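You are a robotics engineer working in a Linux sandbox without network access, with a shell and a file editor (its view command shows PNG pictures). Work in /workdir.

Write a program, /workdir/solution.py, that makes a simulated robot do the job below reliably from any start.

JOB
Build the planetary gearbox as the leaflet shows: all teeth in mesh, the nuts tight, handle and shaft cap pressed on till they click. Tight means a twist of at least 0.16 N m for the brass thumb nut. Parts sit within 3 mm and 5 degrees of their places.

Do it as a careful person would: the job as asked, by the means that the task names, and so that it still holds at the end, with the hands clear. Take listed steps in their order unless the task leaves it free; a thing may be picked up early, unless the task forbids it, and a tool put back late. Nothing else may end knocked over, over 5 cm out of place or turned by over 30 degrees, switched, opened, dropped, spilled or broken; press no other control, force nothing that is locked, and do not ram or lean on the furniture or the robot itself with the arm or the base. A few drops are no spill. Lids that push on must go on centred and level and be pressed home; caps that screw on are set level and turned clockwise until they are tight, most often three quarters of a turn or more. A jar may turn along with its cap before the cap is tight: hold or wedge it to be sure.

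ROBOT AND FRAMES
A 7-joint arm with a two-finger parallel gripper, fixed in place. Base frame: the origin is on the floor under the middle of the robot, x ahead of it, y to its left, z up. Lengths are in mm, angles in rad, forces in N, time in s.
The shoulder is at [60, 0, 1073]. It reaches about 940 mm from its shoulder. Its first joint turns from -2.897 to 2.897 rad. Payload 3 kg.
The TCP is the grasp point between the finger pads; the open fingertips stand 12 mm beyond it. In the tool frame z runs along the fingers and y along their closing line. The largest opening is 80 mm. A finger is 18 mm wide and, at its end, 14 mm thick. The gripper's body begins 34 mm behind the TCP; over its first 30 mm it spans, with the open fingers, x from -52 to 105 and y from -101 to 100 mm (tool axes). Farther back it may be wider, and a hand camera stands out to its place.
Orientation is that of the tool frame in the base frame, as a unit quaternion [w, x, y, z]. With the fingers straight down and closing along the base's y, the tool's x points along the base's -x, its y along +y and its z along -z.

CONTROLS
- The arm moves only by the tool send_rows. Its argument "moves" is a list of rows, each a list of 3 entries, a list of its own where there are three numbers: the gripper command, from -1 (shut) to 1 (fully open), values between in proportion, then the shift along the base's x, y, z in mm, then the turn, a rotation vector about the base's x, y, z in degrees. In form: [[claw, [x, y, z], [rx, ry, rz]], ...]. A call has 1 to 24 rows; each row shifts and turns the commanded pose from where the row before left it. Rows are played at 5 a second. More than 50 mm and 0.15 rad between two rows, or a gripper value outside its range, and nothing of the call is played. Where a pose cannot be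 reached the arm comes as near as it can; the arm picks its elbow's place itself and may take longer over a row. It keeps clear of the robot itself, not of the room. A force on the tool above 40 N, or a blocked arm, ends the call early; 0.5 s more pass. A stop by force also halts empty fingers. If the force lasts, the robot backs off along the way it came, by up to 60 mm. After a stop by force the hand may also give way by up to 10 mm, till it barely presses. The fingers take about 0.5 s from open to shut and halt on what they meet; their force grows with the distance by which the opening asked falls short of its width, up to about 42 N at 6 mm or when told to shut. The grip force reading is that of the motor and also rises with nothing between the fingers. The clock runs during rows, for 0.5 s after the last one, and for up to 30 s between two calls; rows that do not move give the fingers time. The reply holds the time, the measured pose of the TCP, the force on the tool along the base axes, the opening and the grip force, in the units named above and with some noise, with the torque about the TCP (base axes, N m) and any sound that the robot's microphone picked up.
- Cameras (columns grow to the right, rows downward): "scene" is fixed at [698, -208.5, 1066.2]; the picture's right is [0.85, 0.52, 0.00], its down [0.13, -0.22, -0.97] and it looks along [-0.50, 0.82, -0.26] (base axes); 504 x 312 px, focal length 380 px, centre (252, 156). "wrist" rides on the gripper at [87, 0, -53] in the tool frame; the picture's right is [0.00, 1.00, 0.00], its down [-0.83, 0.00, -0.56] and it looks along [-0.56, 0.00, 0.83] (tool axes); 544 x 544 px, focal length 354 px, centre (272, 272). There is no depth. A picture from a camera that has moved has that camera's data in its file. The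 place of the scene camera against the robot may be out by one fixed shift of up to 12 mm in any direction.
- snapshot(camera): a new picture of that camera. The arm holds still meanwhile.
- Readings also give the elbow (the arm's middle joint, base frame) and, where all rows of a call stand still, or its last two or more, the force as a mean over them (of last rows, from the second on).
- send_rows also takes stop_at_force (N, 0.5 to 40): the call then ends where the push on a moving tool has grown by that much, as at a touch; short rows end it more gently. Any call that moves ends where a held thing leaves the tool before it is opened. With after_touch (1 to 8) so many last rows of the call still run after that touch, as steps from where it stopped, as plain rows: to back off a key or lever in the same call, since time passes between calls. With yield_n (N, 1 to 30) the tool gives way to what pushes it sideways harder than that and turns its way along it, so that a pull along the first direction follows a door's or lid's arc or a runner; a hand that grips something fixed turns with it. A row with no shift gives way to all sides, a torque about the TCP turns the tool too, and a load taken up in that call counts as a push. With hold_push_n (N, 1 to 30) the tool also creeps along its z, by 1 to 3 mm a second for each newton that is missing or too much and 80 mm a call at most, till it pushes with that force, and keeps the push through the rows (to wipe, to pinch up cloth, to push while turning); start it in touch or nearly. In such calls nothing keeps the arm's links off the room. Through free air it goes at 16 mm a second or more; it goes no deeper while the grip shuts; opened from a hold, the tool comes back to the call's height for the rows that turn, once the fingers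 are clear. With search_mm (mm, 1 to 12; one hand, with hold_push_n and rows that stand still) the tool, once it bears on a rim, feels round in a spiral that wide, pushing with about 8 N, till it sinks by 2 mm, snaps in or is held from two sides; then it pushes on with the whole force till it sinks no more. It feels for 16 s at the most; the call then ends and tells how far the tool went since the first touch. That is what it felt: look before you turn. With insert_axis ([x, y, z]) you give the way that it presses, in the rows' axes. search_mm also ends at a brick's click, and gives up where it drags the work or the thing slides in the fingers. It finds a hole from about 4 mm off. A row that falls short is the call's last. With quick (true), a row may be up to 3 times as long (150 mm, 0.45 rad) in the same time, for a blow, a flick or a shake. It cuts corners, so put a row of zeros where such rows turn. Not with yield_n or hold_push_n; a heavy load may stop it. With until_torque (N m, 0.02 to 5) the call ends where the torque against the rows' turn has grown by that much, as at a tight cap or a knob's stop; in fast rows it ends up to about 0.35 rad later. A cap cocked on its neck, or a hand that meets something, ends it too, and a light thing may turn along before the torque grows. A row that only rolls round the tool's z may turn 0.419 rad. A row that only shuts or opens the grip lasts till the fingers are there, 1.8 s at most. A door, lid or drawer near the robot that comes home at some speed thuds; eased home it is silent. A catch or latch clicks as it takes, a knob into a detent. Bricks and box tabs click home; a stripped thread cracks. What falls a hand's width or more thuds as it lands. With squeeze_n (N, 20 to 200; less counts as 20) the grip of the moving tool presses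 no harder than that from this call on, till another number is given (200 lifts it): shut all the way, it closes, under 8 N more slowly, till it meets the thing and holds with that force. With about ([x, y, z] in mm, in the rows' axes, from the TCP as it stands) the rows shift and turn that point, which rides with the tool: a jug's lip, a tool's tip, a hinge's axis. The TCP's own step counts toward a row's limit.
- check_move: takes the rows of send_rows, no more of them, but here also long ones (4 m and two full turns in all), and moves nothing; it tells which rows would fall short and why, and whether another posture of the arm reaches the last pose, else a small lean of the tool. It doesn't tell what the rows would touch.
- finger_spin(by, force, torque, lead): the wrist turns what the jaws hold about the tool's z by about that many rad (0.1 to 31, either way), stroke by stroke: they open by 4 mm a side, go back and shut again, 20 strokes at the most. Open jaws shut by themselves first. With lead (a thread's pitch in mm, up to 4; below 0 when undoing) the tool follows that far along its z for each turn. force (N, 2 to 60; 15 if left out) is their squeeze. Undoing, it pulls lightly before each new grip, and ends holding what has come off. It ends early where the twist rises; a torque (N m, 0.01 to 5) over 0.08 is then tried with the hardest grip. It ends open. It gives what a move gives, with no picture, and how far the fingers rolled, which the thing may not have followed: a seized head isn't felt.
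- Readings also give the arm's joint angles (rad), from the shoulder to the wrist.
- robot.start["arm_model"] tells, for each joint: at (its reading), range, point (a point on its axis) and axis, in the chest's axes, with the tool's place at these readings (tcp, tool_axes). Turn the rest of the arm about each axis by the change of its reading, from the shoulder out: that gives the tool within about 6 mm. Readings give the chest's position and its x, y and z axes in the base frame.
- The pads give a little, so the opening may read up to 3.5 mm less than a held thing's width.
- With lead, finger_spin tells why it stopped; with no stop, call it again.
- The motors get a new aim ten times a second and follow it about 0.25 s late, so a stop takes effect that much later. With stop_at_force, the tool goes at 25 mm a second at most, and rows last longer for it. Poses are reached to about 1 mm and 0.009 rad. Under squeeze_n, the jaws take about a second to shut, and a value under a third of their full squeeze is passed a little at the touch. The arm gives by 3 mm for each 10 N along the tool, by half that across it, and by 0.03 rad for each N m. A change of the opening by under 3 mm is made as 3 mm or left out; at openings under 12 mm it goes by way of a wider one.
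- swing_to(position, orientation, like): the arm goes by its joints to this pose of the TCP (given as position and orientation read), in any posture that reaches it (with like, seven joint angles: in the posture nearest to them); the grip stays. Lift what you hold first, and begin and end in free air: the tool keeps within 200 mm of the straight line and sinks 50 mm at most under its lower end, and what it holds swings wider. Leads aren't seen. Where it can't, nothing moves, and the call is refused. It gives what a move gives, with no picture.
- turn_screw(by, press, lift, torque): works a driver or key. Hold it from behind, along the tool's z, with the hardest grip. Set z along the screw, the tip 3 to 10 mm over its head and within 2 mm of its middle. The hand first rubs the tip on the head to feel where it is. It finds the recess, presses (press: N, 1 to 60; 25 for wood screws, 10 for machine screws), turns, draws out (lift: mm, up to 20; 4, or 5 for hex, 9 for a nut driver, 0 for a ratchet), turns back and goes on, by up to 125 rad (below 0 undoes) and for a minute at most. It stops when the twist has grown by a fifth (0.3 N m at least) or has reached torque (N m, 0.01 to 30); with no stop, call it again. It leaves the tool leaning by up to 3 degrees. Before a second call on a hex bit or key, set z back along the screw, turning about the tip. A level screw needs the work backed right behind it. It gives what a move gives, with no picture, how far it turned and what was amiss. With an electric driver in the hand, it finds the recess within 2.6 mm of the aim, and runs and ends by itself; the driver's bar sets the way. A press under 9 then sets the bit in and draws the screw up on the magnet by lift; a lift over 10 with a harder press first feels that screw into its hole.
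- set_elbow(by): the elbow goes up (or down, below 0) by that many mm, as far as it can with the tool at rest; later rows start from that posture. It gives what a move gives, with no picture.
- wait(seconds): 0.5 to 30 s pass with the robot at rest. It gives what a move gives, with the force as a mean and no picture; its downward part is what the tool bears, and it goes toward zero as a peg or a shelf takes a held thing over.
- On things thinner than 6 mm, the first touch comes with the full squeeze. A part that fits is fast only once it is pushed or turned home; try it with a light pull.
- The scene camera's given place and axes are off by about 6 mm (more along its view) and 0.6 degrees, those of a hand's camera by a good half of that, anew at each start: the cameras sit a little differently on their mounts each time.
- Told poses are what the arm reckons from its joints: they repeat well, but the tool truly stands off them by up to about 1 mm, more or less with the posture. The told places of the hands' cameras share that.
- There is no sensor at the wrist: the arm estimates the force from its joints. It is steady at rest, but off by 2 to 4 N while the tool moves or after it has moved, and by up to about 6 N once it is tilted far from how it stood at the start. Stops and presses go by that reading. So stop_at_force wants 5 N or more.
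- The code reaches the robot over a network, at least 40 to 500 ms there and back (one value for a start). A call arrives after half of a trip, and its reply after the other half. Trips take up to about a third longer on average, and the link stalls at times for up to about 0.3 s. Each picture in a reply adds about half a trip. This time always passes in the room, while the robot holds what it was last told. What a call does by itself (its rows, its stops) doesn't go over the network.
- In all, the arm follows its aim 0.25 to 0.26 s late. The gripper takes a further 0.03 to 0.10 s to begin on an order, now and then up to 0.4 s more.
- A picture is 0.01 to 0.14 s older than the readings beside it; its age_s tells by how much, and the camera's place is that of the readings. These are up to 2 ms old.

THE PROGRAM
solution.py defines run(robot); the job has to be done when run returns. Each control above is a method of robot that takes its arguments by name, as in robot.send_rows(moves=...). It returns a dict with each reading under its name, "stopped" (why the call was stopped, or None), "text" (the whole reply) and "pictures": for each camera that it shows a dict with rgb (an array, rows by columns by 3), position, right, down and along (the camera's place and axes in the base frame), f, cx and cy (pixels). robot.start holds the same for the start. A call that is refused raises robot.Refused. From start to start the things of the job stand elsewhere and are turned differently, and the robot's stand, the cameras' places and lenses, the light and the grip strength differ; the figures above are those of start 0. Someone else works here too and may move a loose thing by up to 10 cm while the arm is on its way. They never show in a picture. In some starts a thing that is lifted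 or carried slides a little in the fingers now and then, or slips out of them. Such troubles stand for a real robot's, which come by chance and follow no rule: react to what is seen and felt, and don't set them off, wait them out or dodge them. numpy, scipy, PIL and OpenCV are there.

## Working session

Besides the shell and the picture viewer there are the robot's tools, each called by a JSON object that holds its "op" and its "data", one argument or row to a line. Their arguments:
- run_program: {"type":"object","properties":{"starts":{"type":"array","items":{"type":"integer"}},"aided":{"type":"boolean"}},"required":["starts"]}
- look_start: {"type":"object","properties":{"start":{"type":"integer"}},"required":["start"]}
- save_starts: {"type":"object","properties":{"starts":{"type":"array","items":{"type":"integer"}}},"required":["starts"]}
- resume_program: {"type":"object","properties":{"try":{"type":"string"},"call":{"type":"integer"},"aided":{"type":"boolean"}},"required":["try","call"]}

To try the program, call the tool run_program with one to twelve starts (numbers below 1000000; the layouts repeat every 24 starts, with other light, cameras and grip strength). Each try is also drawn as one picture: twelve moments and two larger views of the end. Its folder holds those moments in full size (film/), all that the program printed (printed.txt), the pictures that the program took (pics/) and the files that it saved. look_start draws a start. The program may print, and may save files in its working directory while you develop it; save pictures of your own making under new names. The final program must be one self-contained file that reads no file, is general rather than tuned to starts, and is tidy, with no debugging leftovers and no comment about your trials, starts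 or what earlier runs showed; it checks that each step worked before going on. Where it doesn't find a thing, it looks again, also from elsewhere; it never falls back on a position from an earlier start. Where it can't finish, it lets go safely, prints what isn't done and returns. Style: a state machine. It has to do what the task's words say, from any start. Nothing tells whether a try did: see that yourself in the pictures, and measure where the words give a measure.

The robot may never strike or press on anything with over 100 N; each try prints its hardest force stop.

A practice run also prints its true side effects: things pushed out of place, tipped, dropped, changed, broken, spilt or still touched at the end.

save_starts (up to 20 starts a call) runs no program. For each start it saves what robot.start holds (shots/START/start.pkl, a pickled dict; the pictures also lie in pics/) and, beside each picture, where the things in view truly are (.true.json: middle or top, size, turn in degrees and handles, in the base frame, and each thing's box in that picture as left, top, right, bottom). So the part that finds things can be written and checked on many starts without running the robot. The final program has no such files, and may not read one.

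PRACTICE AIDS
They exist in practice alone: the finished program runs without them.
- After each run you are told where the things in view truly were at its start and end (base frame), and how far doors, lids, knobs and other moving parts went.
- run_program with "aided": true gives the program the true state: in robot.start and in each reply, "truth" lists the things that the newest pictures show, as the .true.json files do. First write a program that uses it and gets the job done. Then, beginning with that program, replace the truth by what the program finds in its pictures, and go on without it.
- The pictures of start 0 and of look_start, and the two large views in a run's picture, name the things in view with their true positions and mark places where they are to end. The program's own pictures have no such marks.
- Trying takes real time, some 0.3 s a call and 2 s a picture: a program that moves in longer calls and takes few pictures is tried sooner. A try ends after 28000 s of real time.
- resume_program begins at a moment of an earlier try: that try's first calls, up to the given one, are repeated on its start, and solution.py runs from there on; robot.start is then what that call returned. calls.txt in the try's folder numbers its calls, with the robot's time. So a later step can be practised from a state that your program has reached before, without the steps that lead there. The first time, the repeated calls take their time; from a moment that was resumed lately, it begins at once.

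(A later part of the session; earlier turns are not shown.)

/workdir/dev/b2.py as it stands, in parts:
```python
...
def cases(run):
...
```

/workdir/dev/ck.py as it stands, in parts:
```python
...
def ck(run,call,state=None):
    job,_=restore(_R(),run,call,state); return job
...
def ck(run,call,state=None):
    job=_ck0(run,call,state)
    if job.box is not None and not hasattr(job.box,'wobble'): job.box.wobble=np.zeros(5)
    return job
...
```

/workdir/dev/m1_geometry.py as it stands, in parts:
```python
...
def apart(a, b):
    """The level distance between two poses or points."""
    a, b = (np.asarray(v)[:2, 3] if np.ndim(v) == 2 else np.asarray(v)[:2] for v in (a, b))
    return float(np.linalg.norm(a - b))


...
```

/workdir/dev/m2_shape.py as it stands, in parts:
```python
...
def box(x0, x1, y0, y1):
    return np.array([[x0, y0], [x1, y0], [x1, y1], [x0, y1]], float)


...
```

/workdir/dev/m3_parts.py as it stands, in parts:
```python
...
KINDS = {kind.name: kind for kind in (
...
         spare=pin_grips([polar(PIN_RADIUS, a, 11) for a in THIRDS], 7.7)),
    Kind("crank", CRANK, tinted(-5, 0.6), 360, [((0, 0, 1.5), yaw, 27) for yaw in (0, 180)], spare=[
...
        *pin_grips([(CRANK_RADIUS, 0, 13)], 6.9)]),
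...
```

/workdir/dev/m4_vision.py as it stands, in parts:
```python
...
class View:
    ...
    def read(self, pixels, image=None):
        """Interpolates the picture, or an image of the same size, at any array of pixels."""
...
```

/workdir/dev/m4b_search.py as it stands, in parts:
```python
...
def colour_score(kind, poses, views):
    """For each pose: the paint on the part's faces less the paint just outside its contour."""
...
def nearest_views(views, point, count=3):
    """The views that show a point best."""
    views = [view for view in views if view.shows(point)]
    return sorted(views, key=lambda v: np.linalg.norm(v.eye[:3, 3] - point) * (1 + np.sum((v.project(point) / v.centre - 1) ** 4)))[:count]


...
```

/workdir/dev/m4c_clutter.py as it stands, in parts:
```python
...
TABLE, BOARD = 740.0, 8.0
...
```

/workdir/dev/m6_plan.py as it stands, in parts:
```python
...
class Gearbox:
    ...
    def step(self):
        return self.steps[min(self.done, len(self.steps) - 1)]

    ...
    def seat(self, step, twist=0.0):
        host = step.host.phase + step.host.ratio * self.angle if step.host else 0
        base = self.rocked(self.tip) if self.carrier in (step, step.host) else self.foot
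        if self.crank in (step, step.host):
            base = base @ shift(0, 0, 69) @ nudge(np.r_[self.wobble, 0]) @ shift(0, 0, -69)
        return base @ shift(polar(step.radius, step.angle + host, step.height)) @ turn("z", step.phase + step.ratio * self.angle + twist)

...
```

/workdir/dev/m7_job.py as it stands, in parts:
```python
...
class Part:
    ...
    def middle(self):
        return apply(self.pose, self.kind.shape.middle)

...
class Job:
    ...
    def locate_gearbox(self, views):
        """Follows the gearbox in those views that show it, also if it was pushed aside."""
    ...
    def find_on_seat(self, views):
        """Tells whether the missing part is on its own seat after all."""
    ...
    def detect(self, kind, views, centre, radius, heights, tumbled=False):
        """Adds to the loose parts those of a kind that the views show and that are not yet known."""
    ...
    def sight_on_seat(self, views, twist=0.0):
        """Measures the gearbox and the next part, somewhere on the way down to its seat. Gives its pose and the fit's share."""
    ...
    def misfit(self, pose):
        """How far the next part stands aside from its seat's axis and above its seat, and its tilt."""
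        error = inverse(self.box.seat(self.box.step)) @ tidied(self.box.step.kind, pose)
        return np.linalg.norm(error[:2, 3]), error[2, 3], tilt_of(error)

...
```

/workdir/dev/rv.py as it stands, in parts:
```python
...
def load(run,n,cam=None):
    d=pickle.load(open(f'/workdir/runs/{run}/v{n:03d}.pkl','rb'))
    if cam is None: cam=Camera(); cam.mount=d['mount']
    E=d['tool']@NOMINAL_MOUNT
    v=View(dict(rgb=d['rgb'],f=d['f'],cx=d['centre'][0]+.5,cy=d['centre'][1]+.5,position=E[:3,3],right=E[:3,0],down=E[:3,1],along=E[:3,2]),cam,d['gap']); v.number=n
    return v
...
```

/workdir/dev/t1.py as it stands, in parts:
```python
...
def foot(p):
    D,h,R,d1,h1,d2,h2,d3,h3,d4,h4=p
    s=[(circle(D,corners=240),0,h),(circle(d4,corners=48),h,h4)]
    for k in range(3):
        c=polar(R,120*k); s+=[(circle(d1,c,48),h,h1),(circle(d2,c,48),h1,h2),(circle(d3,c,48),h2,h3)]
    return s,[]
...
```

```bash
cd /workdir && cat dev/m4b_search.py dev/m4c_clutter.py; cat dev/ev.py dev/ck.py
```

```text
# ----------------------------------------------------------------------------------------------
# Search: colour proposes places, a swarm of poses closes in on each, and the edges decide.
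# ----------------------------------------------------------------------------------------------

def plan_view(paint, views, centre, radius, height, step=2.0):
    """A level grid of points round a centre, and how much of a paint the views show on each."""
    line = np.arange(-radius, radius + 1, step)
    ground = np.dstack([*np.meshgrid(centre[0] + line, centre[1] + line), np.full((len(line),) * 2, height)])
    total, weight = np.zeros(ground.shape[:2]), np.full(ground.shape[:2], 1e-14)
    for view in views:
        local = apply(inverse(view.eye), ground)
        pixels = view.pixels(local)
        trust = view.read(pixels, view.free) * (local[..., 2] > 20) / np.sum(local ** 2, 2) ** 2
        total += view.read(pixels, view.painted(paint)) / 255 * trust
        weight += trust
    return ground, total / weight


def propose(kind, views, centre, radius, heights, ceiling=lambda points: np.inf):
    """Points near a centre, at any of the heights under a ceiling, where a part's paint gathers; likeliest first."""
    grounds, covers = zip(*(plan_view(kind.paint, views, centre, radius, height) for height in heights))
    responses = np.array([cv2.filter2D(cover, -1, kind.template) * (ground[..., 2] < ceiling(ground))
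                          for ground, cover in zip(grounds, covers)])
    best, layer = responses.max(0), responses.argmax(0)
    peaks = np.argwhere((best == ndimage.maximum_filter(best, int(kind.shape.radius / 2) * 2 + 1)) & (best > 0.05))
    return [grounds[layer[peak]][peak] for peak in sorted(map(tuple, peaks), key=lambda peak: -best[peak])]


def colour_score(kind, poses, views):
    """For each pose: the paint on the part's faces less the paint just outside its contour."""
    paint, count = np.zeros((2, len(poses), 2))
    for view in views:
        placed = (inverse(view.eye) @ poses).astype(np.float32)
        turned, offset = placed[:, :3, :3].transpose(0, 2, 1), placed[:, None, :3, 3]
        sights = -(offset @ placed[:, :3, :3])[:, 0] - kind.shape.middle
        points = np.array([kind.outlook(k) for k in np.argmax(sights @ SIGHTS.T, 1).tolist()])
        pixels = view.pixels(points @ turned[:, None] + offset[:, None])
        shown = view.read(pixels, view.free) > 127
        paint += np.sum(view.read(pixels, view.painted(kind.paint)) * shown, 2) / 255
        count += shown.sum(2)
    return paint / (count + 5) @ [1, -1]


def is_seen(kind, pose, views, share, enough):
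    """Tells whether a fit is the part: by the share of its edges, or in deep shade, where edges fade, by its paint."""
    return share > enough or share > 0.15 and colour_score(kind, pose[None], views)[0] > (0.3 if share > 0.25 else 0.5)


def scatter(poses, middle, distance, angles, chance):
    """The poses, each shifted and turned about the part's middle at random."""
    count = len(poses)
    spin = Rotation.from_rotvec(chance.normal(size=(count, 3)) * angles, degrees=True)
    result = poses.copy()
    result[:, :3, :3] = spin.as_matrix() @ poses[:, :3, :3]
    result[:, :3, 3] += (poses[:, :3, :3] - result[:, :3, :3]) @ middle + chance.normal(size=(count, 3)) * distance
    return result


def swarm(kind, views, point, low, high):
    """The pose near a point, tilted from low to high, that best explains the part's paint, and its score."""
    chance, shape = np.random.default_rng(0), kind.shape
    count = 600 if kind.period or high > low else 200
    angles = np.c_[chance.uniform(0, 360, count), chance.uniform(low, high, count), chance.uniform(0, 360, count)]
    poses = np.tile(np.eye(4), (count, 1, 1))
    poses[:, :3, :3] = Rotation.from_euler("ZYZ", angles, degrees=True).as_matrix()
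    poses[:, :3, 3] = point - poses[:, :3, :3] @ shape.middle + chance.normal(size=(count, 3)) * (3 + shape.radius / 20)
    leaning = shape.radius > 25 and high > low
    poses[:, 2, 3] += leaning * chance.uniform(0, 0.8, count) * shape.radius * np.sin(np.radians(angles[:, 1]))
    for size, kept in ((10, 32), (8, 32), (6, 24)) * leaning + ((4, 24), (3, 20), (2.2, 14), (1.6, 10), (1.2, 6), (0.8, 4), (0.5, 3)):
        best = poses[np.argsort(-colour_score(kind, poses, views))[:kept]]
        angles = np.degrees(size / shape.reach) * np.array([high > low, high > low, 1])
        poses = np.vstack([best, scatter(np.repeat(best, 160 // kept, 0), shape.middle, size * 0.7, angles, chance)])
    scores = colour_score(kind, poses, views)
    return float(scores.max()), poses[np.argmax(scores)]


def nearest_views(views, point, count=3):
    """The views that show a point best."""
    views = [view for view in views if view.shows(point)]
    return sorted(views, key=lambda v: np.linalg.norm(v.eye[:3, 3] - point) * (1 + np.sum((v.project(point) / v.centre - 1) ** 4)))[:count]


def lowest(shape, pose):
    return float(apply(pose, shape.point[shape.sharp])[:, 2].min())


def sharpen(kind, pose, views, others, free):
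    """Brings a rough pose onto the edges: first its place and turn, then all that is free."""
    shape = kind.shape
    shifts = (grid(2.4, 1.2)[:, None] + np.outer([-4, -2, 0, 2, 4], UP)).reshape(-1, 3)
    angles = {30: range(0, 30, 5), 60: range(0, 60, 5)}.get(kind.period, range(0, 120, 2) if shape is RING else [0])
    if len(angles) > 1:
        pose, _ = best_of(shape, [pose @ turn("z", a) for a in angles], shifts[::3], views[:2], others)
    pose, _ = best_of(shape, [pose], shifts, views, others)
    tilt = 6 if free else 0.3
    return fit(shape, pose, views, [2, 2, 2, tilt, tilt, 6], others, 3.5)


def tidied(kind, pose):
    """The same part's pose with the needless freedom taken out: right way up, and its y axis level if it is round."""
    if kind.reversible and tilt_of(pose) > 90:
        pose = pose @ shift(2 * kind.shape.middle) @ turn("x", 180)
    if not kind.period and tilt_of(pose) > 1:
        pose = pose @ turn("z", bearing_of(pose[2, :2]))
    return pose


def likest(kind, pose, old):
    """The same part's pose, turned about its axis as near to an older one as its symmetry allows."""
    angle = yaw_of(inverse(pose) @ old)
    return pose @ turn("z", angle - wrap(angle, kind.period) if kind.period else angle)


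def oriented(kind, pose, views, others):
    """The pose, or the overturned one if the views show a nut's boss, or the cap's or handle's hole, at the other end."""
    shape = kind.shape
    other = tidied(kind, pose @ shift(0, 0, 15.6 if shape is NUT else shape.top) @ turn("x", 180))
    if shape is NUT:
        return max(pose, other, key=lambda end: evidence(NUT, end, views, others))
    if shape in (CAP, HANDLE):
        return other if sum(hollowness(view, other) - hollowness(view, pose) for view in views) > 0.06 else pose
    return pose


def recognise(kind, views, point, others, tumbled=False):
    """The best pose of a part near a point, and the share of its edges that the views show there."""
    attitudes = [(0, 0), (3, 28)]
    if kind.period <= 60:
        attitudes += [(90, 90)] + [(180, 180)] * (tumbled and not kind.reversible) + [(25, 90), (90, 170)] * tumbled
    elif tumbled:
        attitudes += [(25, 60)]
    best = 0.0, None, 0.0
    for low, high in attitudes:
        colour, pose = swarm(kind, views, point, low, high)
        if colour > 0.22:
            pose, share = sharpen(kind, pose, views, others, high > low)
            merit = share - 0.05 * (high > low) - 0.02 * (low > 0)
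            if merit > best[0] and colour_score(kind, pose[None], views)[0] > 0.15:
                best = merit, oriented(kind, tidied(kind, pose), views, others), share
        if best[0] > 0.66 and not tumbled and kind.shape is not HANDLE or colour < 0.15 and not tumbled:
            break
    return best[1], best[2]


def hollowness(view, pose):
    """How much a view speaks for a hole in a part's underside, darker than all of its rim, or against it."""
    if -pose[:3, 2] @ unit(view.eye[:3, 3] - pose[:3, 3]) < 0.33 or not view.shows(pose[:3, 3]):
        return 0.0

    def brightness(radii, height, percentile):
        points = apply(pose, [[polar(r, a, height) for r in radii] for a in range(0, 360, 30)])
        return np.percentile(view.read(view.project(points)).mean((1, 2)), percentile) + 5
    darker = max(brightness((5.2, 6, 6.8), height, 10) / brightness((0.5, 1.2, 2), height, 50) for height in range(-3, 4))
    return float(np.clip(np.log(darker), 0, 0.5) - 0.2)


# ----------------------------------------------------------------------------------------------
# The surroundings: the leaflet and the cloth to keep clear of, the boards to put things down on.
# ----------------------------------------------------------------------------------------------

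TABLE, BOARD = 740.0, 8.0


def stereo_points(views):
    """Points of anything with a pattern, from features that two views share."""
    sift, points = cv2.SIFT_create(900, contrastThreshold=0.015), [np.zeros((0, 3))]
    features = [sift.detectAndCompute(view.rgb.mean(2).astype(np.uint8), view.free) for view in views]
    for (a, (spots_a, marks_a)), (b, (spots_b, marks_b)) in itertools.combinations(zip(views, features), 2):
        base = b.eye[:3, 3] - a.eye[:3, 3]
        if len(spots_a) < 2 or len(spots_b) < 2 or not 50 < np.linalg.norm(base) < 330:
            continue
        pairs = [m for m, n in cv2.BFMatcher().knnMatch(marks_a, marks_b, k=2) if m.distance < 0.8 * n.distance]
        if pairs:
            ray_a = a.rays([spots_a[m.queryIdx].pt for m in pairs])
            ray_b = b.rays([spots_b[m.trainIdx].pt for m in pairs])
            normal = np.cross(ray_a, ray_b)
            length = np.sum(np.cross(base, ray_b) * normal, 1) / (np.sum(normal ** 2, 1) + 1e-12)
            good = (np.abs(unit(normal) @ base) < 2) & (length > 80) & (length < 800)
            points.append(a.eye[:3, 3] + ray_a[good] * length[good, None])
    return np.vstack(points)


def leaflet_points(views, table):
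    """Points on the steep printed sheet that stands on the table, if the views show one."""
    points = stereo_points(views)
    points = points[points[:, 2] > table + 15]
    chance, best = np.random.default_rng(0), points[:0]
    for _ in range(1500 if len(points) > 15 else 0):
        a, b, c = points[chance.choice(len(points), 3, replace=False)]
        normal = np.cross(b - a, c - a)
        near = points[np.abs((points - a) @ unit(normal)) < 4]
        if np.linalg.norm(normal) > 1000 and 0.2 < abs(unit(normal)[2]) < 0.75 and len(near) > len(best):
            best = near
    if len(best) < 15:
        return points[:0]
    middle = best.mean(0)
    normal = np.linalg.svd(best - middle, full_matrices=False)[2][2]
    along = unit(np.cross(UP, normal))
    upward = np.cross(normal, along)
    left, right = np.percentile((best - middle) @ along, [1, 99])
    spare = max(50, 420 - (right - left))
    across, up = np.meshgrid(np.arange(left - spare, right + spare, 8), np.arange(0, 310, 8))
    bottom = middle + upward * (table - middle[2]) / upward[2]
    return bottom + across.reshape(-1, 1) * along + up.reshape(-1, 1) * upward


def patches(cover, smallest):
    """The connected patches of a plan view that have at least so many cells."""
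    labels, count = ndimage.label(ndimage.binary_opening(cover > 0.5, iterations=2))
    return [labels == k for k in range(1, count + 1) if np.sum(labels == k) >= smallest]


class Surroundings:
    """What the survey shows of the table besides the parts."""

    def __init__(self, views, foot):
        self.table = foot[2, 3]
        self.leaflet = leaflet_points(views, self.table)
        ground, cover = plan_view(CLOTH, views, foot[:3, 3], 660, self.table + 10, 4)
        heaps = [np.zeros((0, 3))]
        for patch in patches(cover, 420):
            height = np.minimum(25 + 8 * ndimage.distance_transform_edt(ndimage.binary_closing(patch, iterations=3)), 115)
            heaps.append((ground + height[..., None] * UP)[patch][::3])
        self.cloth = np.vstack(heaps)
        ground, cover = plan_view(wood, views, foot[:3, 3], 660, self.table + BOARD, 4)
        boards, room = np.zeros(cover.shape, np.uint8), np.zeros(cover.shape)
        for patch in patches(cover, 1200):
            corners = cv2.boxPoints(cv2.minAreaRect(np.argwhere(patch)[:, ::-1].astype(np.int32)))
            cv2.fillConvexPoly(boards, np.round(corners).astype(np.int32), 1)
            room += 4 * ndimage.distance_transform_edt(patch)
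        self.boards = ground[::2, ::2][boards[::2, ::2] > 0] - 2.5 * UP
        self.spots, self.room = ground[::3, ::3][room[::3, ::3] > 20], room[::3, ::3][room[::3, ::3] > 20]
        self.points = np.vstack([self.leaflet, self.cloth, self.boards])

    def add_spot(self, point, room):
        """Notes the place of a part, where there will be room once it is taken."""
        self.spots, self.room = np.vstack([self.spots, np.r_[point[:2], self.table + BOARD]]), np.r_[self.room, room + 15]

    def ground(self, point):
        """The height of the table or the board under a point; near a board's edge, the table's."""
        return self.table + BOARD * (np.sum(np.linalg.norm(self.boards[:, :2] - point[:2], axis=1) < 24) >= 26)

    def covers(self, point):
        """Tells whether a point lies under the leaflet or the cloth."""
        tall = np.vstack([self.leaflet[self.leaflet[:, 2] > self.table + 10], self.cloth[self.cloth[:, 2] > self.table + 55]])
        return bool(np.any(np.linalg.norm(tall[:, :2] - point[:2], axis=1) < 9))
"""ev.py part nparts kinds... : replay the first stage of the logged searches"""
exec(open('/workdir/dev/ck.py').read())
import time
cv2.setNumThreads(1)
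C=[c for c in pickle.load(open('/workdir/dev/cases.pkl','rb')) if len(sys.argv)<4 or c[2] in sys.argv[3:]][int(sys.argv[1])::int(sys.argv[2])]
for run,call,name,vs,true in C:
    job=ck(run,call,'search'); kind=KINDS[name]; views=[load(run,n,job.arm.camera) for n in vs]; t=time.time()
    if job.part in job.loose: job.loose.remove(job.part)
    job.missed=[]; H=job.room.table+np.arange(8,90,12)
    job.locate_gearbox(views)
    P=propose(kind,views,job.last_seen,150,H); rank=next((k for k,p in enumerate(P) if np.linalg.norm(p-true)<(14 if kind.shape.radius<25 else 30)),-1)
    new=job.detect(kind,views,job.last_seen,150,H,True)
    err=min([np.linalg.norm(p.middle-true) for p in new],default=-1)
    print('ok  ' if 0<=err<8 else 'NONE' if err<0 else 'BAD ',run,call,name,vs[0],'z%.0f'%true[2],'foot%.0f'%apart(true,job.box.foot),'rank',rank,'err %.1f'%err,'%.0fs'%(time.time()-t),flush=True)
"""helpers: load a checkpoint offline"""
exec(open('/workdir/dev/rv.py').read().split("if __name__")[0])
exec(open('/workdir/dev/devhead.py').read())
def note(*a):
    if VERB[0]: print(*a)
VERB=[0]
def mark(*a): pass
class _R:
    class Refused(Exception): pass
def ck(run,call,state=None):
    job,_=restore(_R(),run,call,state); return job
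_ck0=ck
def ck(run,call,state=None):
    job=_ck0(run,call,state)
    if job.box is not None and not hasattr(job.box,'wobble'): job.box.wobble=np.zeros(5)
    return job
_ck1=ck
def ck(run,call,state=None):
    job=_ck1(run,call,state)
    if not hasattr(job,'missed'): job.missed=[]
    return job
```

```bash
cd /workdir && cat dev/m3_parts.py; ls runs | tail -30; df -h /workdir | tail -1; free -g
```

```text
# ----------------------------------------------------------------------------------------------
# The parts, each in its own frame: z from its underside, x along its first arm, lug or tooth.
# ----------------------------------------------------------------------------------------------

THIRDS = (0, 120, 240)
POST_RADIUS, PIN_RADIUS, CRANK_RADIUS = 74.0, 36.0, 40.0
TEETH = toothed(12, [(13.1, 1.6), (17, 1.8), (20.85, 0.5)])


def rod(diameter, bottom, top, centre=(0, 0)):
    return circle(diameter, centre), bottom, top


def rods(diameter, bottom, top, radius):
    return [rod(diameter, bottom, top, polar(radius, angle)) for angle in THIRDS]


def spokes(length, bottom, top):
    return [(rotated(box(0, length, -7.9, 7.9), angle), bottom, top) for angle in THIRDS]


def hexagon(across, bottom, top):
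    return rotated(circle(across / np.cos(np.pi / 6), corners=6), 30), bottom, top


FOOT = Shape([rod(175.6, 1.5, 12), rod(7.63, 12, 85.9), *rods(15.6, 12, 25.8, POST_RADIUS),
              *rods(7.63, 25.8, 60.4, POST_RADIUS), *rods(5.9, 60.4, 72.3, POST_RADIUS)], spacing=1.5)
COLLAR = Shape([rod(21.8, 0.2, 7.8)], [rod(8.7, 0.2, 7.8)], spacing=0.7)
CARRIER = Shape([rod(25.6, 0.2, 5.8), *spokes(43.8, 0.2, 5.8), *rods(7.65, 5.8, 23.3, PIN_RADIUS)], [rod(8.3, 0.2, 5.8)])
BEARING = Shape([rod(21.8, 0.1, 6.9)], [rod(8.5, 0.1, 6.9)], spacing=0.7,
                marks=[(circle(d), z, facing) for d in (11.2, 18.4) for z, facing in ((0.1, -1), (6.9, 1))])
RING = Shape([rod(131.6, 0.15, 13.85), *rods(21.6, 0.15, 13.85, POST_RADIUS)],
             [(toothed(36, [(51.8, 3.9), (57, 2.0)], 5), 0.15, 13.85), *rods(9.8, 0.15, 13.85, POST_RADIUS)])
PLANET = Shape([(TEETH, 0.3, 11.8), rod(28.3, 0.3, 12.9), rod(19.55, 12.9, 23.3)],
               [rod(22.4, 0.3, 7), rod(9.8, 7, 23.3)], spacing=0.8)
SUN = Shape([(TEETH, 0.2, 12.4), rod(28.3, 0.2, 13.4), rod(20, 13.4, 37.2), hexagon(15, 37.2, 49.3)],
            [rod(8.4, 0.2, 49.3)], spacing=0.8)
HEXAGON = Shape([hexagon(15, 37.2, 49.3)], [rod(8.4, 37.2, 49.3)], spacing=0.6)
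SLEEVE = Shape([rod(15.85, 0.1, 13.9)], [rod(8.35, 0.1, 13.9)], spacing=0.7)
BRIDGE = Shape([rod(37.5, 0.25, 7.75), *spokes(POST_RADIUS, 0.25, 7.75), *rods(21.7, 0.25, 7.75, POST_RADIUS)],
               [rod(22.5, 0.25, 7.75), *rods(9.8, 0.25, 7.75, POST_RADIUS)])
NUT = Shape([rod(15, 0.1, 2.8), rod(23.2, 2.8, 12.8)], [rod(6.6, 0.1, 12.8)], spacing=0.7)
CRANK = Shape([rod(26.9, 0.1, 10), (box(-34.7, 48.75, -7.9, 7.9), 0.1, 10), rod(28.2, 0.1, 14.5, (-34.7, 0)),
               rod(6.9, 10, 23.2, (CRANK_RADIUS, 0))], [hexagon(15.7, 0.1, 10)])
CAP = Shape([rod(17.65, 0.1, 12.3)], [rod(8, 0.1, 10)], spacing=0.7)
HANDLE = Shape([rod(17.5, 0.1, 21.8), rod(14.5, 21.8, 23.7)], [rod(7.5, 0.1, 14)], spacing=0.7)

FINGER = Shape([(box(-9.3, 9.3, -0.3, 14.5), -6.5, 12.3)]
               + [(box(-10.5, 10.5, 7.5 + 2.2 * k, 16 + 2 * k), -9.5 - 3 * k, -6.5 - 3 * k) for k in range(12)], spacing=2)
FINGER_LINES = (((9.1, 1.5, 9.75), (9.1, 11.5, 9.75)), ((-9.1, 1.5, -5.15), (-9.1, 6.5, -5.15)),
                ((9.1, 9.38, 8.25), (9.1, 9.49, -3.65)), ((9.1, 14.15, 8.25), (9.1, 14.28, -3.65)))


def finger_places(gap):
    return [turn("z", side) @ shift(0, gap / 2, 0) for side in (0, 180)]


def finger_edges(gap):
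    """Points on the fingers' edges that the hand camera sees, and their directions (tool frame)."""
    point = np.vstack([np.linspace(a, b, 16) for a, b in FINGER_LINES]) + [0, gap / 2, 0]
    tangent = np.vstack([np.tile(unit(np.subtract(b, a)), (16, 1)) for a, b in FINGER_LINES])
    return np.vstack([point, point * [1, -1, 1]]), np.vstack([tangent, tangent * [1, -1, 1]])


def ramp(value, low, high):
    return np.clip((value - low) / (high - low), 0, 1)


def tinted(hue, strength, width=13.0):
    """A paint: how well a picture's hue, saturation and brightness agree with a colour."""
    return lambda h, s, b: np.exp(-0.5 * (wrap(h - hue) / width) ** 4) * ramp(s, 0.45 * strength, strength)


def grey(dark, dim, bright, glaring):
    return lambda h, s, b: ramp(s, 0.26, 0.12) * ramp(b, dark, dim) * ramp(b, glaring, bright)


def brass(h, s, b):
    """Polished brass is yellow, or white where it mirrors a lamp."""
    return np.maximum(tinted(-80, 0.7, 17)(h, s - 0.45 * ramp(s, 0.7, 0.4) * s, b), ramp(b, 0.9, 1.0))


def blurred(image, sigma):
    return cv2.GaussianBlur(image.astype(np.float32), (0, 0), sigma)


def white(h, s, b):
    """A sleeve is the only light grey on a board; on the grey table it is a patch brighter than the rest."""
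    light = grey(-0.7, -0.3, 2, 3)(h, s, b)
    on_table, unshaded = ramp(blurred(light, 24), 0.25, 0.5), light
    for _ in range(2):
        excess = b - blurred(unshaded * b, 24) / (blurred(unshaded, 24) + 0.001)
        unshaded = light * ramp(excess, -0.15, 0)
    return on_table * light * ramp(excess, 0.02, 0.2) + (1 - on_table) * grey(-0.9, 0.45, 2, 3)(h, s, b)


def teeth(h, s, b):
    """The ring gear is as grey as the table, so it is told by the ripple of its teeth."""
    ripple = blurred(np.abs(blurred(np.clip(b, -2, 0.6), 1) - blurred(np.clip(b, -2, 0.6), 3)), 2)
    return ramp(ripple, 0.01, 0.09) * ramp(blurred(grey(-1.6, -0.6, 0.45, 0.9)(h, s, b), 3), 0.1, 0.4)


def round_grips(height, width):
    return [((0, 0, height), yaw, width) for yaw in range(0, 360, 15)]


def pin_grips(points, width):
    return [(point, yaw, width) for point in points for yaw in range(0, 360, 30)]


def arm_grips(height, radii):
    return [(polar(r, a, height), a + side, 16) for r in radii for a in THIRDS for side in (0, 180)]


SIGHTS = np.array([polar(np.sqrt(1 - z * z), 137.5 * k, z) for k, z in enumerate(np.linspace(-0.995, 0.995, 200))])


class Kind:
    """A sort of part: how it looks, after what turn it looks the same, and where it can be held."""

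    def __init__(self, name, shape, paint, period=0, grips=(), count=1, reversible=False, painted=None, spare=(), blur=2.2):
        self.name, self.shape, self.paint, self.period = name, shape, paint, period
        self.grips, self.spare, self.count, self.reversible = grips, spare, count, reversible
        self.painted, self.blur = painted(shape.skin) if painted else 1.0, blur
        self.template = self._template()

    @functools.lru_cache(maxsize=None)
    def outlook(self, index):
        """As seen along one of the SIGHTS: points on the painted faces that show, and points just outside the contour."""
        shape, sight, chance = self.shape, SIGHTS[index], np.random.default_rng(0)

        def clear(points, weights, count, back):
            points = points[chance.choice(len(points), count, p=weights / weights.sum())]
            hidden = shape.meets(points - back * sight, np.tile(sight, (count, 1)))
            return np.resize(points[~hidden] if not hidden.all() else points, (80, 3))
        facing = (np.maximum(shape.outward @ sight, 0) + 1e-6) * self.painted
        contour = (shape.first @ sight) * (shape.second @ sight) <= 0
        across = np.cross(shape.tangent, sight)[contour]
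        outside = unit(across) * np.sign(np.sum(across * (shape.first + shape.second)[contour], 1))[:, None]
        return np.array([clear(shape.skin + 0.4 * shape.outward, facing, 110, 0),
                         clear(shape.point[contour] + self.blur * outside, np.linalg.norm(across, axis=1), 160, 2 * shape.reach)], np.float32)

    def _template(self):
        """The part from above, averaged over all turns and less its mean, on a 2 mm grid."""
        line = np.arange(-int(self.shape.radius / 2) - 4, int(self.shape.radius / 2) + 5) * 2.0
        radius = np.hypot(*np.meshgrid(line, line))
        rings = np.arange(0, line[-1] + 1)
        points = np.array([[polar(r, a, self.shape.bottom + 3) for a in range(0, 360, 3)] for r in rings])
        cover = np.interp(radius, rings, self.shape.contains(points).mean(1))
        inside = (radius <= line[-1]) & (radius >= line[-1] - 20 if self.shape is FOOT else True)
        template = (cover - cover[inside].mean()) * inside
        return (template / np.sum(template * cover)).astype(np.float32)


KINDS = {kind.name: kind for kind in (
    Kind("carrier", CARRIER, tinted(-83, 0.85), 120, arm_grips(1, (29,)), painted=lambda p: p[:, 2] < 6,
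         spare=pin_grips([polar(PIN_RADIUS, a, 11) for a in THIRDS], 7.7)),
    Kind("crank", CRANK, tinted(-5, 0.6), 360, [((0, 0, 1.5), yaw, 27) for yaw in (0, 180)], spare=[
        *(((25, 0, 1.5), yaw, 16) for yaw in (0, 180)), *(((-34.7, 0, 4), yaw, 28) for yaw in (0, 180)),
        *pin_grips([(CRANK_RADIUS, 0, 13)], 6.9)]),
    Kind("bridge", BRIDGE, tinted(130, 0.4, 16), 120, arm_grips(0.5, (31, 50)), reversible=True),
    Kind("ring", RING, teeth, 120, reversible=True, painted=lambda p: np.hypot(p[:, 0], p[:, 1]) < 57.5, blur=7, grips=[
        (polar(58.6, a + b, 2), a + b + side, 14.5) for a in THIRDS for b in range(25, 100, 10) for side in (90, -90)]),
    Kind("planet", PLANET, tinted(-45, 0.65), 30, round_grips(14.5, 20), 3),
    Kind("sun", SUN, tinted(180, 0.45, 16), 60, round_grips(26, 20)),
    Kind("collar", COLLAR, tinted(60, 0.4, 18), 0, round_grips(1.5, 22), reversible=True),
    Kind("cap", CAP, tinted(-146, 0.55), 0, round_grips(3, 18)),
    Kind("nut", NUT, brass, 0, round_grips(3.5, 24), 3),
    Kind("bearing", BEARING, tinted(-8, 0.45, 16), 0, round_grips(0, 22), 3, True,
         lambda p: np.abs(np.hypot(p[:, 0], p[:, 1]) - 7.4) < 1.4),
    Kind("sleeve", SLEEVE, white, 0, round_grips(3, 16), 3, True),
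    Kind("handle", HANDLE, grey(-9, -8, -0.9, -0.4), 0, round_grips(9, 18)))}
BASE = Kind("foot", FOOT, lambda h, s, b: ramp(b, 0.8, -2.2), 120)
CLOTH = tinted(180, 0.3, 25)


def wood(h, s, b):
    return tinted(-60, 0.26, 16)(h, s, b) * ramp(s, 0.6, 0.48)
025_start32
025_start33
025_start34
025_start35
025_start50
025_start51
025_start53
026_start74
026_start76
026_start79
026_start81
027_start101
027_start102
027_start104
027_start106
027_start107
027_start48
027_start49
027_start99
028_start0
029_start103
029_start72
029_start73
029_start75
029_start77
029_start78
029_start80
029_start82
029_start83
029_start98
/dev/vda        252G   22G   60G  27% /
               total        used        free      shared  buff/cache   available
Mem:               3           0           3           0           0           3
Swap:              0           0           0
```

```bash
cd /workdir && export OMP_NUM_THREADS=1 && (timeout 560 python dev/ev.py 0 2 > /tmp/ev0.txt 2>&1 & timeout 560 python dev/ev.py 1 2 > /tmp/ev1.txt 2>&1; wait); cat /tmp/ev0.txt /tmp/ev1.txt | cut -c1-4 | sort | uniq -c; grep -hv '^ok' /tmp/ev0.txt /tmp/ev1.txt
```

```text
      6 BAD 
      1 NONE
    138 ok  
BAD  027_start106 361 nut 94 z755 foot292 rank 1 err 161.0 1s
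BAD  029_start103 76 bearing 25 z756 foot270 rank 2 err 111.1 1s
BAD  029_start75 129 bearing 38 z755 foot283 rank 1 err 57.2 1s
BAD  029_start80 94 bearing 30 z755 foot236 rank 2 err 110.0 1s
NONE 027_start106 745 handle 199 z757 foot169 rank 2 err -1.0 3s
BAD  027_start107 470 carrier 132 z761 foot120 rank 0 err 15.9 1s
BAD  029_start80 102 bearing 34 z755 foot236 rank 2 err 54.5 1s
```

```bash
cd /workdir && cat dev/cases.py; grep -n "DETECT\|seen\|=====" runs/027_start106/log.txt | awk '/call 361/,/call 400/' | head -30; grep -n "DETECT\|seen\|=====" runs/027_start106/log.txt | awk '/call 745/,/call 790/' | head -30;  grep -n "DETECT\|seen\|=====" runs/027_start107/log.txt | awk '/call 470/,/call 500/' | head -20
```

```text
"""collect (run, search call, views, true middle) from the logs -> dev/cases.pkl"""
exec(open('/workdir/dev/ck.py').read())
out=[]
for d in sorted(glob.glob('/workdir/runs/027_*')+glob.glob('/workdir/runs/025_*')+glob.glob('/workdir/runs/029_*')):
    run=d.split('/')[-1]; L=open(d+'/log.txt').read().split('\n')
    S=[(i,l.split()[1],l.split()[2],int(l.split()[-1])) for i,l in enumerate(L) if l.startswith('=====')]
    for k,(i,state,kind,call) in enumerate(S):
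        if state!='search' or S[k-1][1] in('search',) : continue
        nxt=next((s for s in S[k+1:] if s[1] in('take','shove','next_one','withdraw')),None)
        vs=[int(l.split()[1]) for l in L[i:i+14] if l.startswith('VIEW')][:3]
        if not nxt or len(vs)<3: continue
        try:
            job=ck(run,call,'search')
            if job.last_seen is None: continue
            if run=='029_start73' and call==389: true=np.array([507.,481,747])
            elif run=='029_start73' and call==407: true=np.array([525.,497,747])
            elif nxt[1]!='take': continue
            else: true=ck(run,nxt[3],'take').part.middle
        except Exception as e: continue
        if any(np.linalg.norm(p.middle-true)<8 for p in job.loose if p.kind.name==kind and p is not job.part): continue
        if apart(true,job.last_seen)>150: continue
        out.append((run,call,kind,vs,true))
pickle.dump(out,open('/workdir/dev/cases.pkl','wb'))
import collections; print(len(out),collections.Counter(c[2] for c in out))
923:===== search nut 748.9 call 361
935:  seen nut [432.8  392.4  759.71] 0.7108212179978836 (array([433.43, 393.31, 761.24]), 180, np.True_)
936:DETECT nut [(array([433.43, 393.31, 761.24]), 180)]
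937:===== choose nut 757.7 call 367
941:===== approach nut 757.7 call 367
946:===== search nut 790.8 call 369
957:  seen nut [587.22 438.96 759.71] 0.7719594013627211 (array([587.86, 438.71, 761.42]), 180, np.True_)
958:DETECT nut [(array([587.86, 438.71, 761.42]), 180)]
959:===== choose nut 799.2 call 375
963:===== approach nut 799.2 call 375
978:===== take nut 841.4 call 382
983:===== carry nut 844.0 call 384
984:===== set_down nut 844.0 call 384
989:===== search nut 845.7 call 385
1001:  seen nut [585.3  436.5  759.71] 0.7342355633589907 (array([586.96, 438.18, 761.17]), 180, np.True_)
1002:DETECT nut [(array([586.96, 438.18, 761.17]), 180)]
1003:===== choose nut 854.3 call 391
1007:===== approach nut 854.3 call 391
1022:===== take nut 896.0 call 398
1027:===== carry nut 898.6 call 400
1897:===== search handle 1670.6 call 745
1909:  seen handle [477.67 489.35 759.71] 0.5108587708840401 (array([469.29, 496.19, 748.43]), 41, np.False_)
1910:  seen handle [323.67 309.35 747.71] 0.22755860173594725 (array([330.29, 312.93, 756.98]), 90, np.True_)
1911:  seen handle [441.67 469.35 807.71] 0.0 False
1912:  seen handle [349.67 279.35 807.71] 0.15118110723793118 (array([363.72, 262.99, 810.32]), 0, np.False_)
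1913:  seen handle [543.67 387.35 771.71] 0.0 False
1914:  seen handle [305.67 293.35 807.71] 0.12930376707584762 (array([319.81, 264.58, 800.97]), 90, np.False_)
1915:  seen handle [309.67 279.35 819.71] 0.3877671291061115 (array([317.75, 259.5 , 823.71]), 90, np.False_)
1916:DETECT handle []
1927:  seen handle [477.67 489.35 759.71] 0.7381125414865853 (array([485.09, 487.14, 757.39]), 90, np.True_)
1928:DETECT handle [(array([485.09, 487.14, 757.39]), 90)]
1929:===== choose handle 1694.7 call 757
1931:===== tell_ends handle 1694.7 call 757
1942:===== choose handle 1710.2 call 762
1944:===== approach handle 1710.2 call 762
1959:===== take handle 1727.0 call 769
1964:===== carry handle 1729.5 call 771
1965:===== set_down handle 1729.5 call 771
1975:===== search handle 1738.8 call 775
1986:  seen handle [556.17 292.38 771.71] 0.8259444476753525 (array([558.41, 292.41, 749.11]), 0, np.True_)
1987:DETECT handle [(array([558.41, 292.41, 749.11]), 0)]
1988:===== choose handle 1747.9 call 781
1990:===== tell_ends handle 1747.9 call 781
1995:===== choose handle 1751.2 call 783
1997:===== approach handle 1751.2 call 783
2012:===== take handle 1762.4 call 790
1193:===== search carrier 926.9 call 470
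1205:  seen carrier [335.4  672.9  747.93] 0.6010518383538282 (array([332.25, 669.42, 750.16]), 4, np.True_)
1206:DETECT carrier [(array([332.25, 669.42, 750.16]), 4)]
1207:===== choose carrier 936.6 call 476
1209:===== approach carrier 936.6 call 476
1221:===== choose carrier 946.7 call 481
1223:===== approach carrier 946.7 call 481
1231:===== choose carrier 954.9 call 484
1233:===== approach carrier 954.9 call 484
1246:===== take carrier 968.3 call 490
1251:===== carry carrier 971.2 call 492
1263:===== next_one carrier 980.1 call 497
1265:===== choose crank 980.1 call 497
1267:===== approach crank 980.1 call 497
1280:===== take crank 991.8 call 503
1285:===== carry crank 994.6 call 505
1291:===== search crank 1000.0 call 508
1303:  seen crank [528.5  399.7  759.93] 0.6977526262546594 (array([527.79, 399.73, 752.81]), 6, np.False_)
1304:DETECT crank [(array([527.79, 399.73, 752.81]), 6)]
1305:===== choose crank 1008.4 call 514
```

```bash
cd /workdir && cat > /tmp/sv.py <<'EOF'
exec(open('/workdir/dev/ck.py').read())
import time
cv2.setNumThreads(1)
runs=[d.split('/')[-1] for d in sorted(glob.glob('/workdir/runs/025_*')+glob.glob('/workdir/runs/029_*')+glob.glob('/workdir/runs/027_*'))][int(sys.argv[1])::2]
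for run in runs:
    L=open('/workdir/runs/'+run+'/log.txt').read().split('\n')
    S=[(i,l.split()[1],int(l.split()[-1])) for i,l in enumerate(L) if l.startswith('=====')]
    k=next(k for k,s in enumerate(S) if s[1]=='survey')
    vs=[int(l.split()[1]) for l in L[S[k][0]:S[k+1][0]] if l.startswith('VIEW')][4:]
    try: job=ck(run,S[k+1][2],S[k+1][1])
    except Exception as e: print(run,'nock',e); continue
    old=list(job.loose); job.loose=[]
    views=[load(run,n,job.arm.camera) for n in vs]; t=time.time(); centre=job.box.foot[:3,3]
    for kind in KINDS.values():
        job.detect(kind, views, centre, 560, [job.room.table + BOARD + min(0.6 * kind.shape.top, 16)])
    lost=[p.kind.name for p in old if not any(q.kind.name==p.kind.name and np.linalg.norm(p.middle-q.middle)<4 for q in job.loose)]
    new=[(p.kind.name,p.middle.round()) for p in job.loose if not any(q.kind.name==p.kind.name and np.linalg.norm(p.middle-q.middle)<4 for q in old)]
    print(run,len(old),len(job.loose),'lost',lost,'new',new,'%.0fs'%(time.time()-t),flush=True)
EOF
export OMP_NUM_THREADS=1; (timeout 560 python /tmp/sv.py 0 > /tmp/sv0.txt 2>&1 & timeout 560 python /tmp/sv.py 1 > /tmp/sv1.txt 2>&1; wait); cat /tmp/sv0.txt /tmp/sv1.txt | sort
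```

```text
025_start28 20 20 lost [] new [] 14s
025_start30 20 20 lost [] new [] 14s
025_start31 20 20 lost [] new [] 14s
025_start32 20 20 lost [] new [] 14s
025_start33 20 20 lost [] new [] 17s
025_start34 20 20 lost ['handle'] new [('handle', array([567., 382., 760.]))] 14s
025_start35 20 20 lost [] new [] 13s
025_start50 20 20 lost [] new [] 13s
025_start51 20 20 lost [] new [] 14s
025_start53 20 20 lost ['handle'] new [('handle', array([387., 378., 746.]))] 16s
027_start101 20 20 lost [] new [] 13s
027_start102 20 20 lost [] new [] 14s
027_start104 20 20 lost [] new [] 14s
027_start106 20 20 lost [] new [] 14s
027_start107 20 20 lost [] new [] 14s
027_start48 20 20 lost [] new [] 14s
027_start49 20 20 lost [] new [] 12s
027_start99 20 20 lost [] new [] 12s
029_start103 20 20 lost [] new [] 16s
029_start72 20 20 lost ['nut'] new [('nut', array([329., 390., 754.]))] 15s
029_start73 20 20 lost [] new [] 14s
029_start75 20 20 lost [] new [] 19s
029_start77 20 20 lost [] new [] 14s
029_start78 20 20 lost [] new [] 13s
029_start80 20 20 lost [] new [] 14s
029_start82 20 20 lost [] new [] 14s
029_start83 20 20 lost [] new [] 16s
029_start98 20 20 lost [] new [] 16s
```

```bash
cd /workdir && cat > /tmp/fs.py <<'EOF'
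exec(open('/workdir/dev/ck.py').read())
import time
cv2.setNumThreads(1)
C=pickle.load(open('/workdir/dev/cases.pkl','rb'))+[('029_start83',699,'handle',[149,150,151],None)]
n=0
for run,call,name,vs,true in C:
    job=ck(run,call,'search'); kind=KINDS[name]
    if job.box.step.kind.name!=name: continue
    if apart(job.last_seen,job.box.foot)>200: continue
    views=[load(run,n,job.arm.camera) for n in vs]
    job.locate_gearbox(views)
    near=nearest_views(views, job.box.seat(job.box.step)[:3, 3], 2)
    if len(near)<2: continue
    pose,share=job.sight_on_seat(near); col=colour_score(kind,pose[None],near)[0]
    r=job.find_on_seat(views)
    print(run,call,name,'share %.2f col %.2f'%(share,col),np.round(job.misfit(pose),1),r, None if true is None else round(apart(true,job.box.seat(job.box.step))),flush=True)
EOF
OMP_NUM_THREADS=1 timeout 560 python /tmp/fs.py
```

```text
025_start28 600 nut share 0.39 col -0.00 [ 0.5 -2.5  1.8] False 165
025_start33 565 crank share 0.24 col 0.01 [0.3 1.  2.9] False 113
025_start50 69 carrier share 0.13 col 0.00 [ 0.5 64.8  0.4] False 173
027_start101 137 sun share 0.09 col 0.00 [ 0.2 46.3  0.8] False 156
027_start101 258 nut share 0.10 col 0.00 [ 0.1 -2.7  1.6] False 52
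027_start101 266 nut share 0.06 col 0.00 [ 0.1 -3.1  0.7] False 52
027_start101 394 bearing share 0.04 col 0.00 [ 0.5 18.5  1.2] False 127
027_start101 425 carrier share 0.09 col -0.00 [ 0.7 64.2  1.7] False 139
027_start101 708 cap share 0.06 col 0.00 [0.  5.7 0.3] False 148
027_start102 75 sun share 0.07 col 0.00 [ 0.2 48.5  0.4] False 157
027_start102 202 bridge share 0.08 col 0.04 [0.2 3.1 1.5] False 106
027_start102 296 cap share 0.10 col 0.00 [ 0.1 -2.1  0.8] False 154
027_start102 330 ring share 0.11 col 0.03 [ 0.2 44.   0.2] False 39
027_start102 542 carrier share 0.16 col 0.00 [ 0.2 65.8  1.6] False 178
027_start102 607 collar share 0.12 col 0.00 [ 0.4 -3.2  0.9] False 129
027_start104 211 bridge share 0.10 col 0.00 [ 0.3 21.8  1.6] False 188
027_start104 241 sun share 0.06 col 0.00 [ 0.5 50.7  0.6] False 116
027_start104 376 carrier share 0.10 col 0.01 [ 0.8 65.6  0.9] False 144
027_start104 439 collar share 0.12 col 0.00 [ 0.1 -0.8  1. ] False 149
027_start104 505 cap share 0.13 col 0.00 [0.3 4.2 1.5] False 138
027_start104 578 sleeve share 0.17 col -0.03 [ 0.2 -2.9  0.1] False 148
027_start104 623 planet share 0.05 col 0.00 [0.  0.8 1.6] False 144
027_start104 686 ring share 0.06 col 0.02 [ 0.2 38.4  1.3] False 209
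027_start106 46 collar share 0.10 col 0.00 [ 0.1 -1.5  0.5] False 140
027_start106 109 crank share 0.10 col 0.00 [0.3 1.2 2.4] False 154
027_start106 139 carrier share 0.09 col 0.00 [ 0.5 57.1  2.3] False 179
027_start106 200 ring share 0.05 col -0.02 [ 0.4 40.9  0.4] False 154
027_start106 480 planet share 0.03 col 0.00 [ 0.1 17.8  0.4] False 146
027_start106 510 planet share 0.03 col 0.00 [ 0.2 17.1  1. ] False 125
027_start106 690 sun share 0.15 col 0.00 [ 0.3 59.5  0.4] False 138
027_start107 77 ring share 0.09 col -0.14 [ 0.4 37.   1.1] False 259
027_start107 143 collar share 0.09 col 0.00 [ 0.1 65.8  0.6] False 173
027_start107 175 bearing share 0.02 col 0.00 [ 0.  -1.3  0. ] False 227
027_start107 238 planet share 0.07 col 0.00 [0.3 5.7 0.6] False 201
027_start107 470 carrier share 0.06 col 0.00 [ 0.4 61.4  0.6] False 120
027_start107 740 bridge share 0.12 col 0.00 [1.  2.5 1. ] False 169
027_start48 45 crank share 0.13 col 0.00 [ 0.  -3.1  1.2] False 153
027_start48 170 planet share 0.10 col 0.00 [ 0.2 14.6  1.2] False 170
027_start48 233 cap share 0.13 col 0.00 [ 0.4 -0.2  2.7] False 102
027_start48 643 carrier share 0.16 col -0.03 [ 0.4 61.7  1. ] False 169
027_start48 673 bridge share 0.13 col -0.01 [ 0.2 12.   0.8] False 87
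027_start49 77 sun share 0.08 col 0.00 [ 0.2 34.6  0.9] False 179
027_start49 110 cap share 0.16 col 0.00 [0.6 3.8 1. ] False 123
027_start49 371 collar share 0.12 col 0.00 [ 0.2 -0.4  0.5] False 141
027_start49 402 ring share 0.07 col 0.12 [ 0.5 13.3  0.2] False 186
027_start49 462 bridge share 0.12 col 0.00 [ 0.3 20.2  1.4] False 193
027_start49 492 carrier share 0.10 col 0.00 [ 0.2 63.6  1. ] False 121
027_start49 522 planet share 0.05 col 0.00 [ 0.4 16.7  0.5] False 100
027_start99 294 ring share 0.10 col -0.01 [ 0.2 41.   0.8] False 264
027_start99 450 sun share 0.07 col 0.00 [ 0.4 57.7  0.9] False 133
027_start99 590 collar share 0.24 col 0.00 [ 0.3 74.2  2. ] False 125
029_start73 407 sleeve share 0.21 col -0.00 [ 0.5 -2.2  1.3] False 46
029_start75 54 carrier share 0.18 col 0.00 [ 0.7 60.5  0.9] False 216
029_start77 68 carrier share 0.15 col 0.00 [ 0.2 64.6  0.3] False 190
029_start78 36 collar share 0.12 col 0.00 [ 0.1 -1.8  0.2] False 256
029_start78 67 carrier share 0.11 col 0.00 [ 0.4 36.5  0.8] False 170
029_start80 62 carrier share 0.10 col 0.00 [ 0.1 31.2  1.2] False 178
029_start82 94 carrier share 0.06 col 0.00 [ 0.6 -2.8  1.1] False 189
029_start83 64 carrier share 0.19 col 0.00 [ 0.2 59.7  2.3] False 176
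029_start83 152 bearing share 0.24 col 0.00 [ 0.6 -3.1  1.1] False 197
029_start83 186 bearing share 0.25 col 0.00 [ 0.8 -4.6  0.7] False 50
029_start98 228 ring share 0.62 col 0.58 [ 0.7 18.1  4. ] False 0
029_start83 699 handle share 0.62 col 0.62 [0.7 1.9 0.4] True None
```

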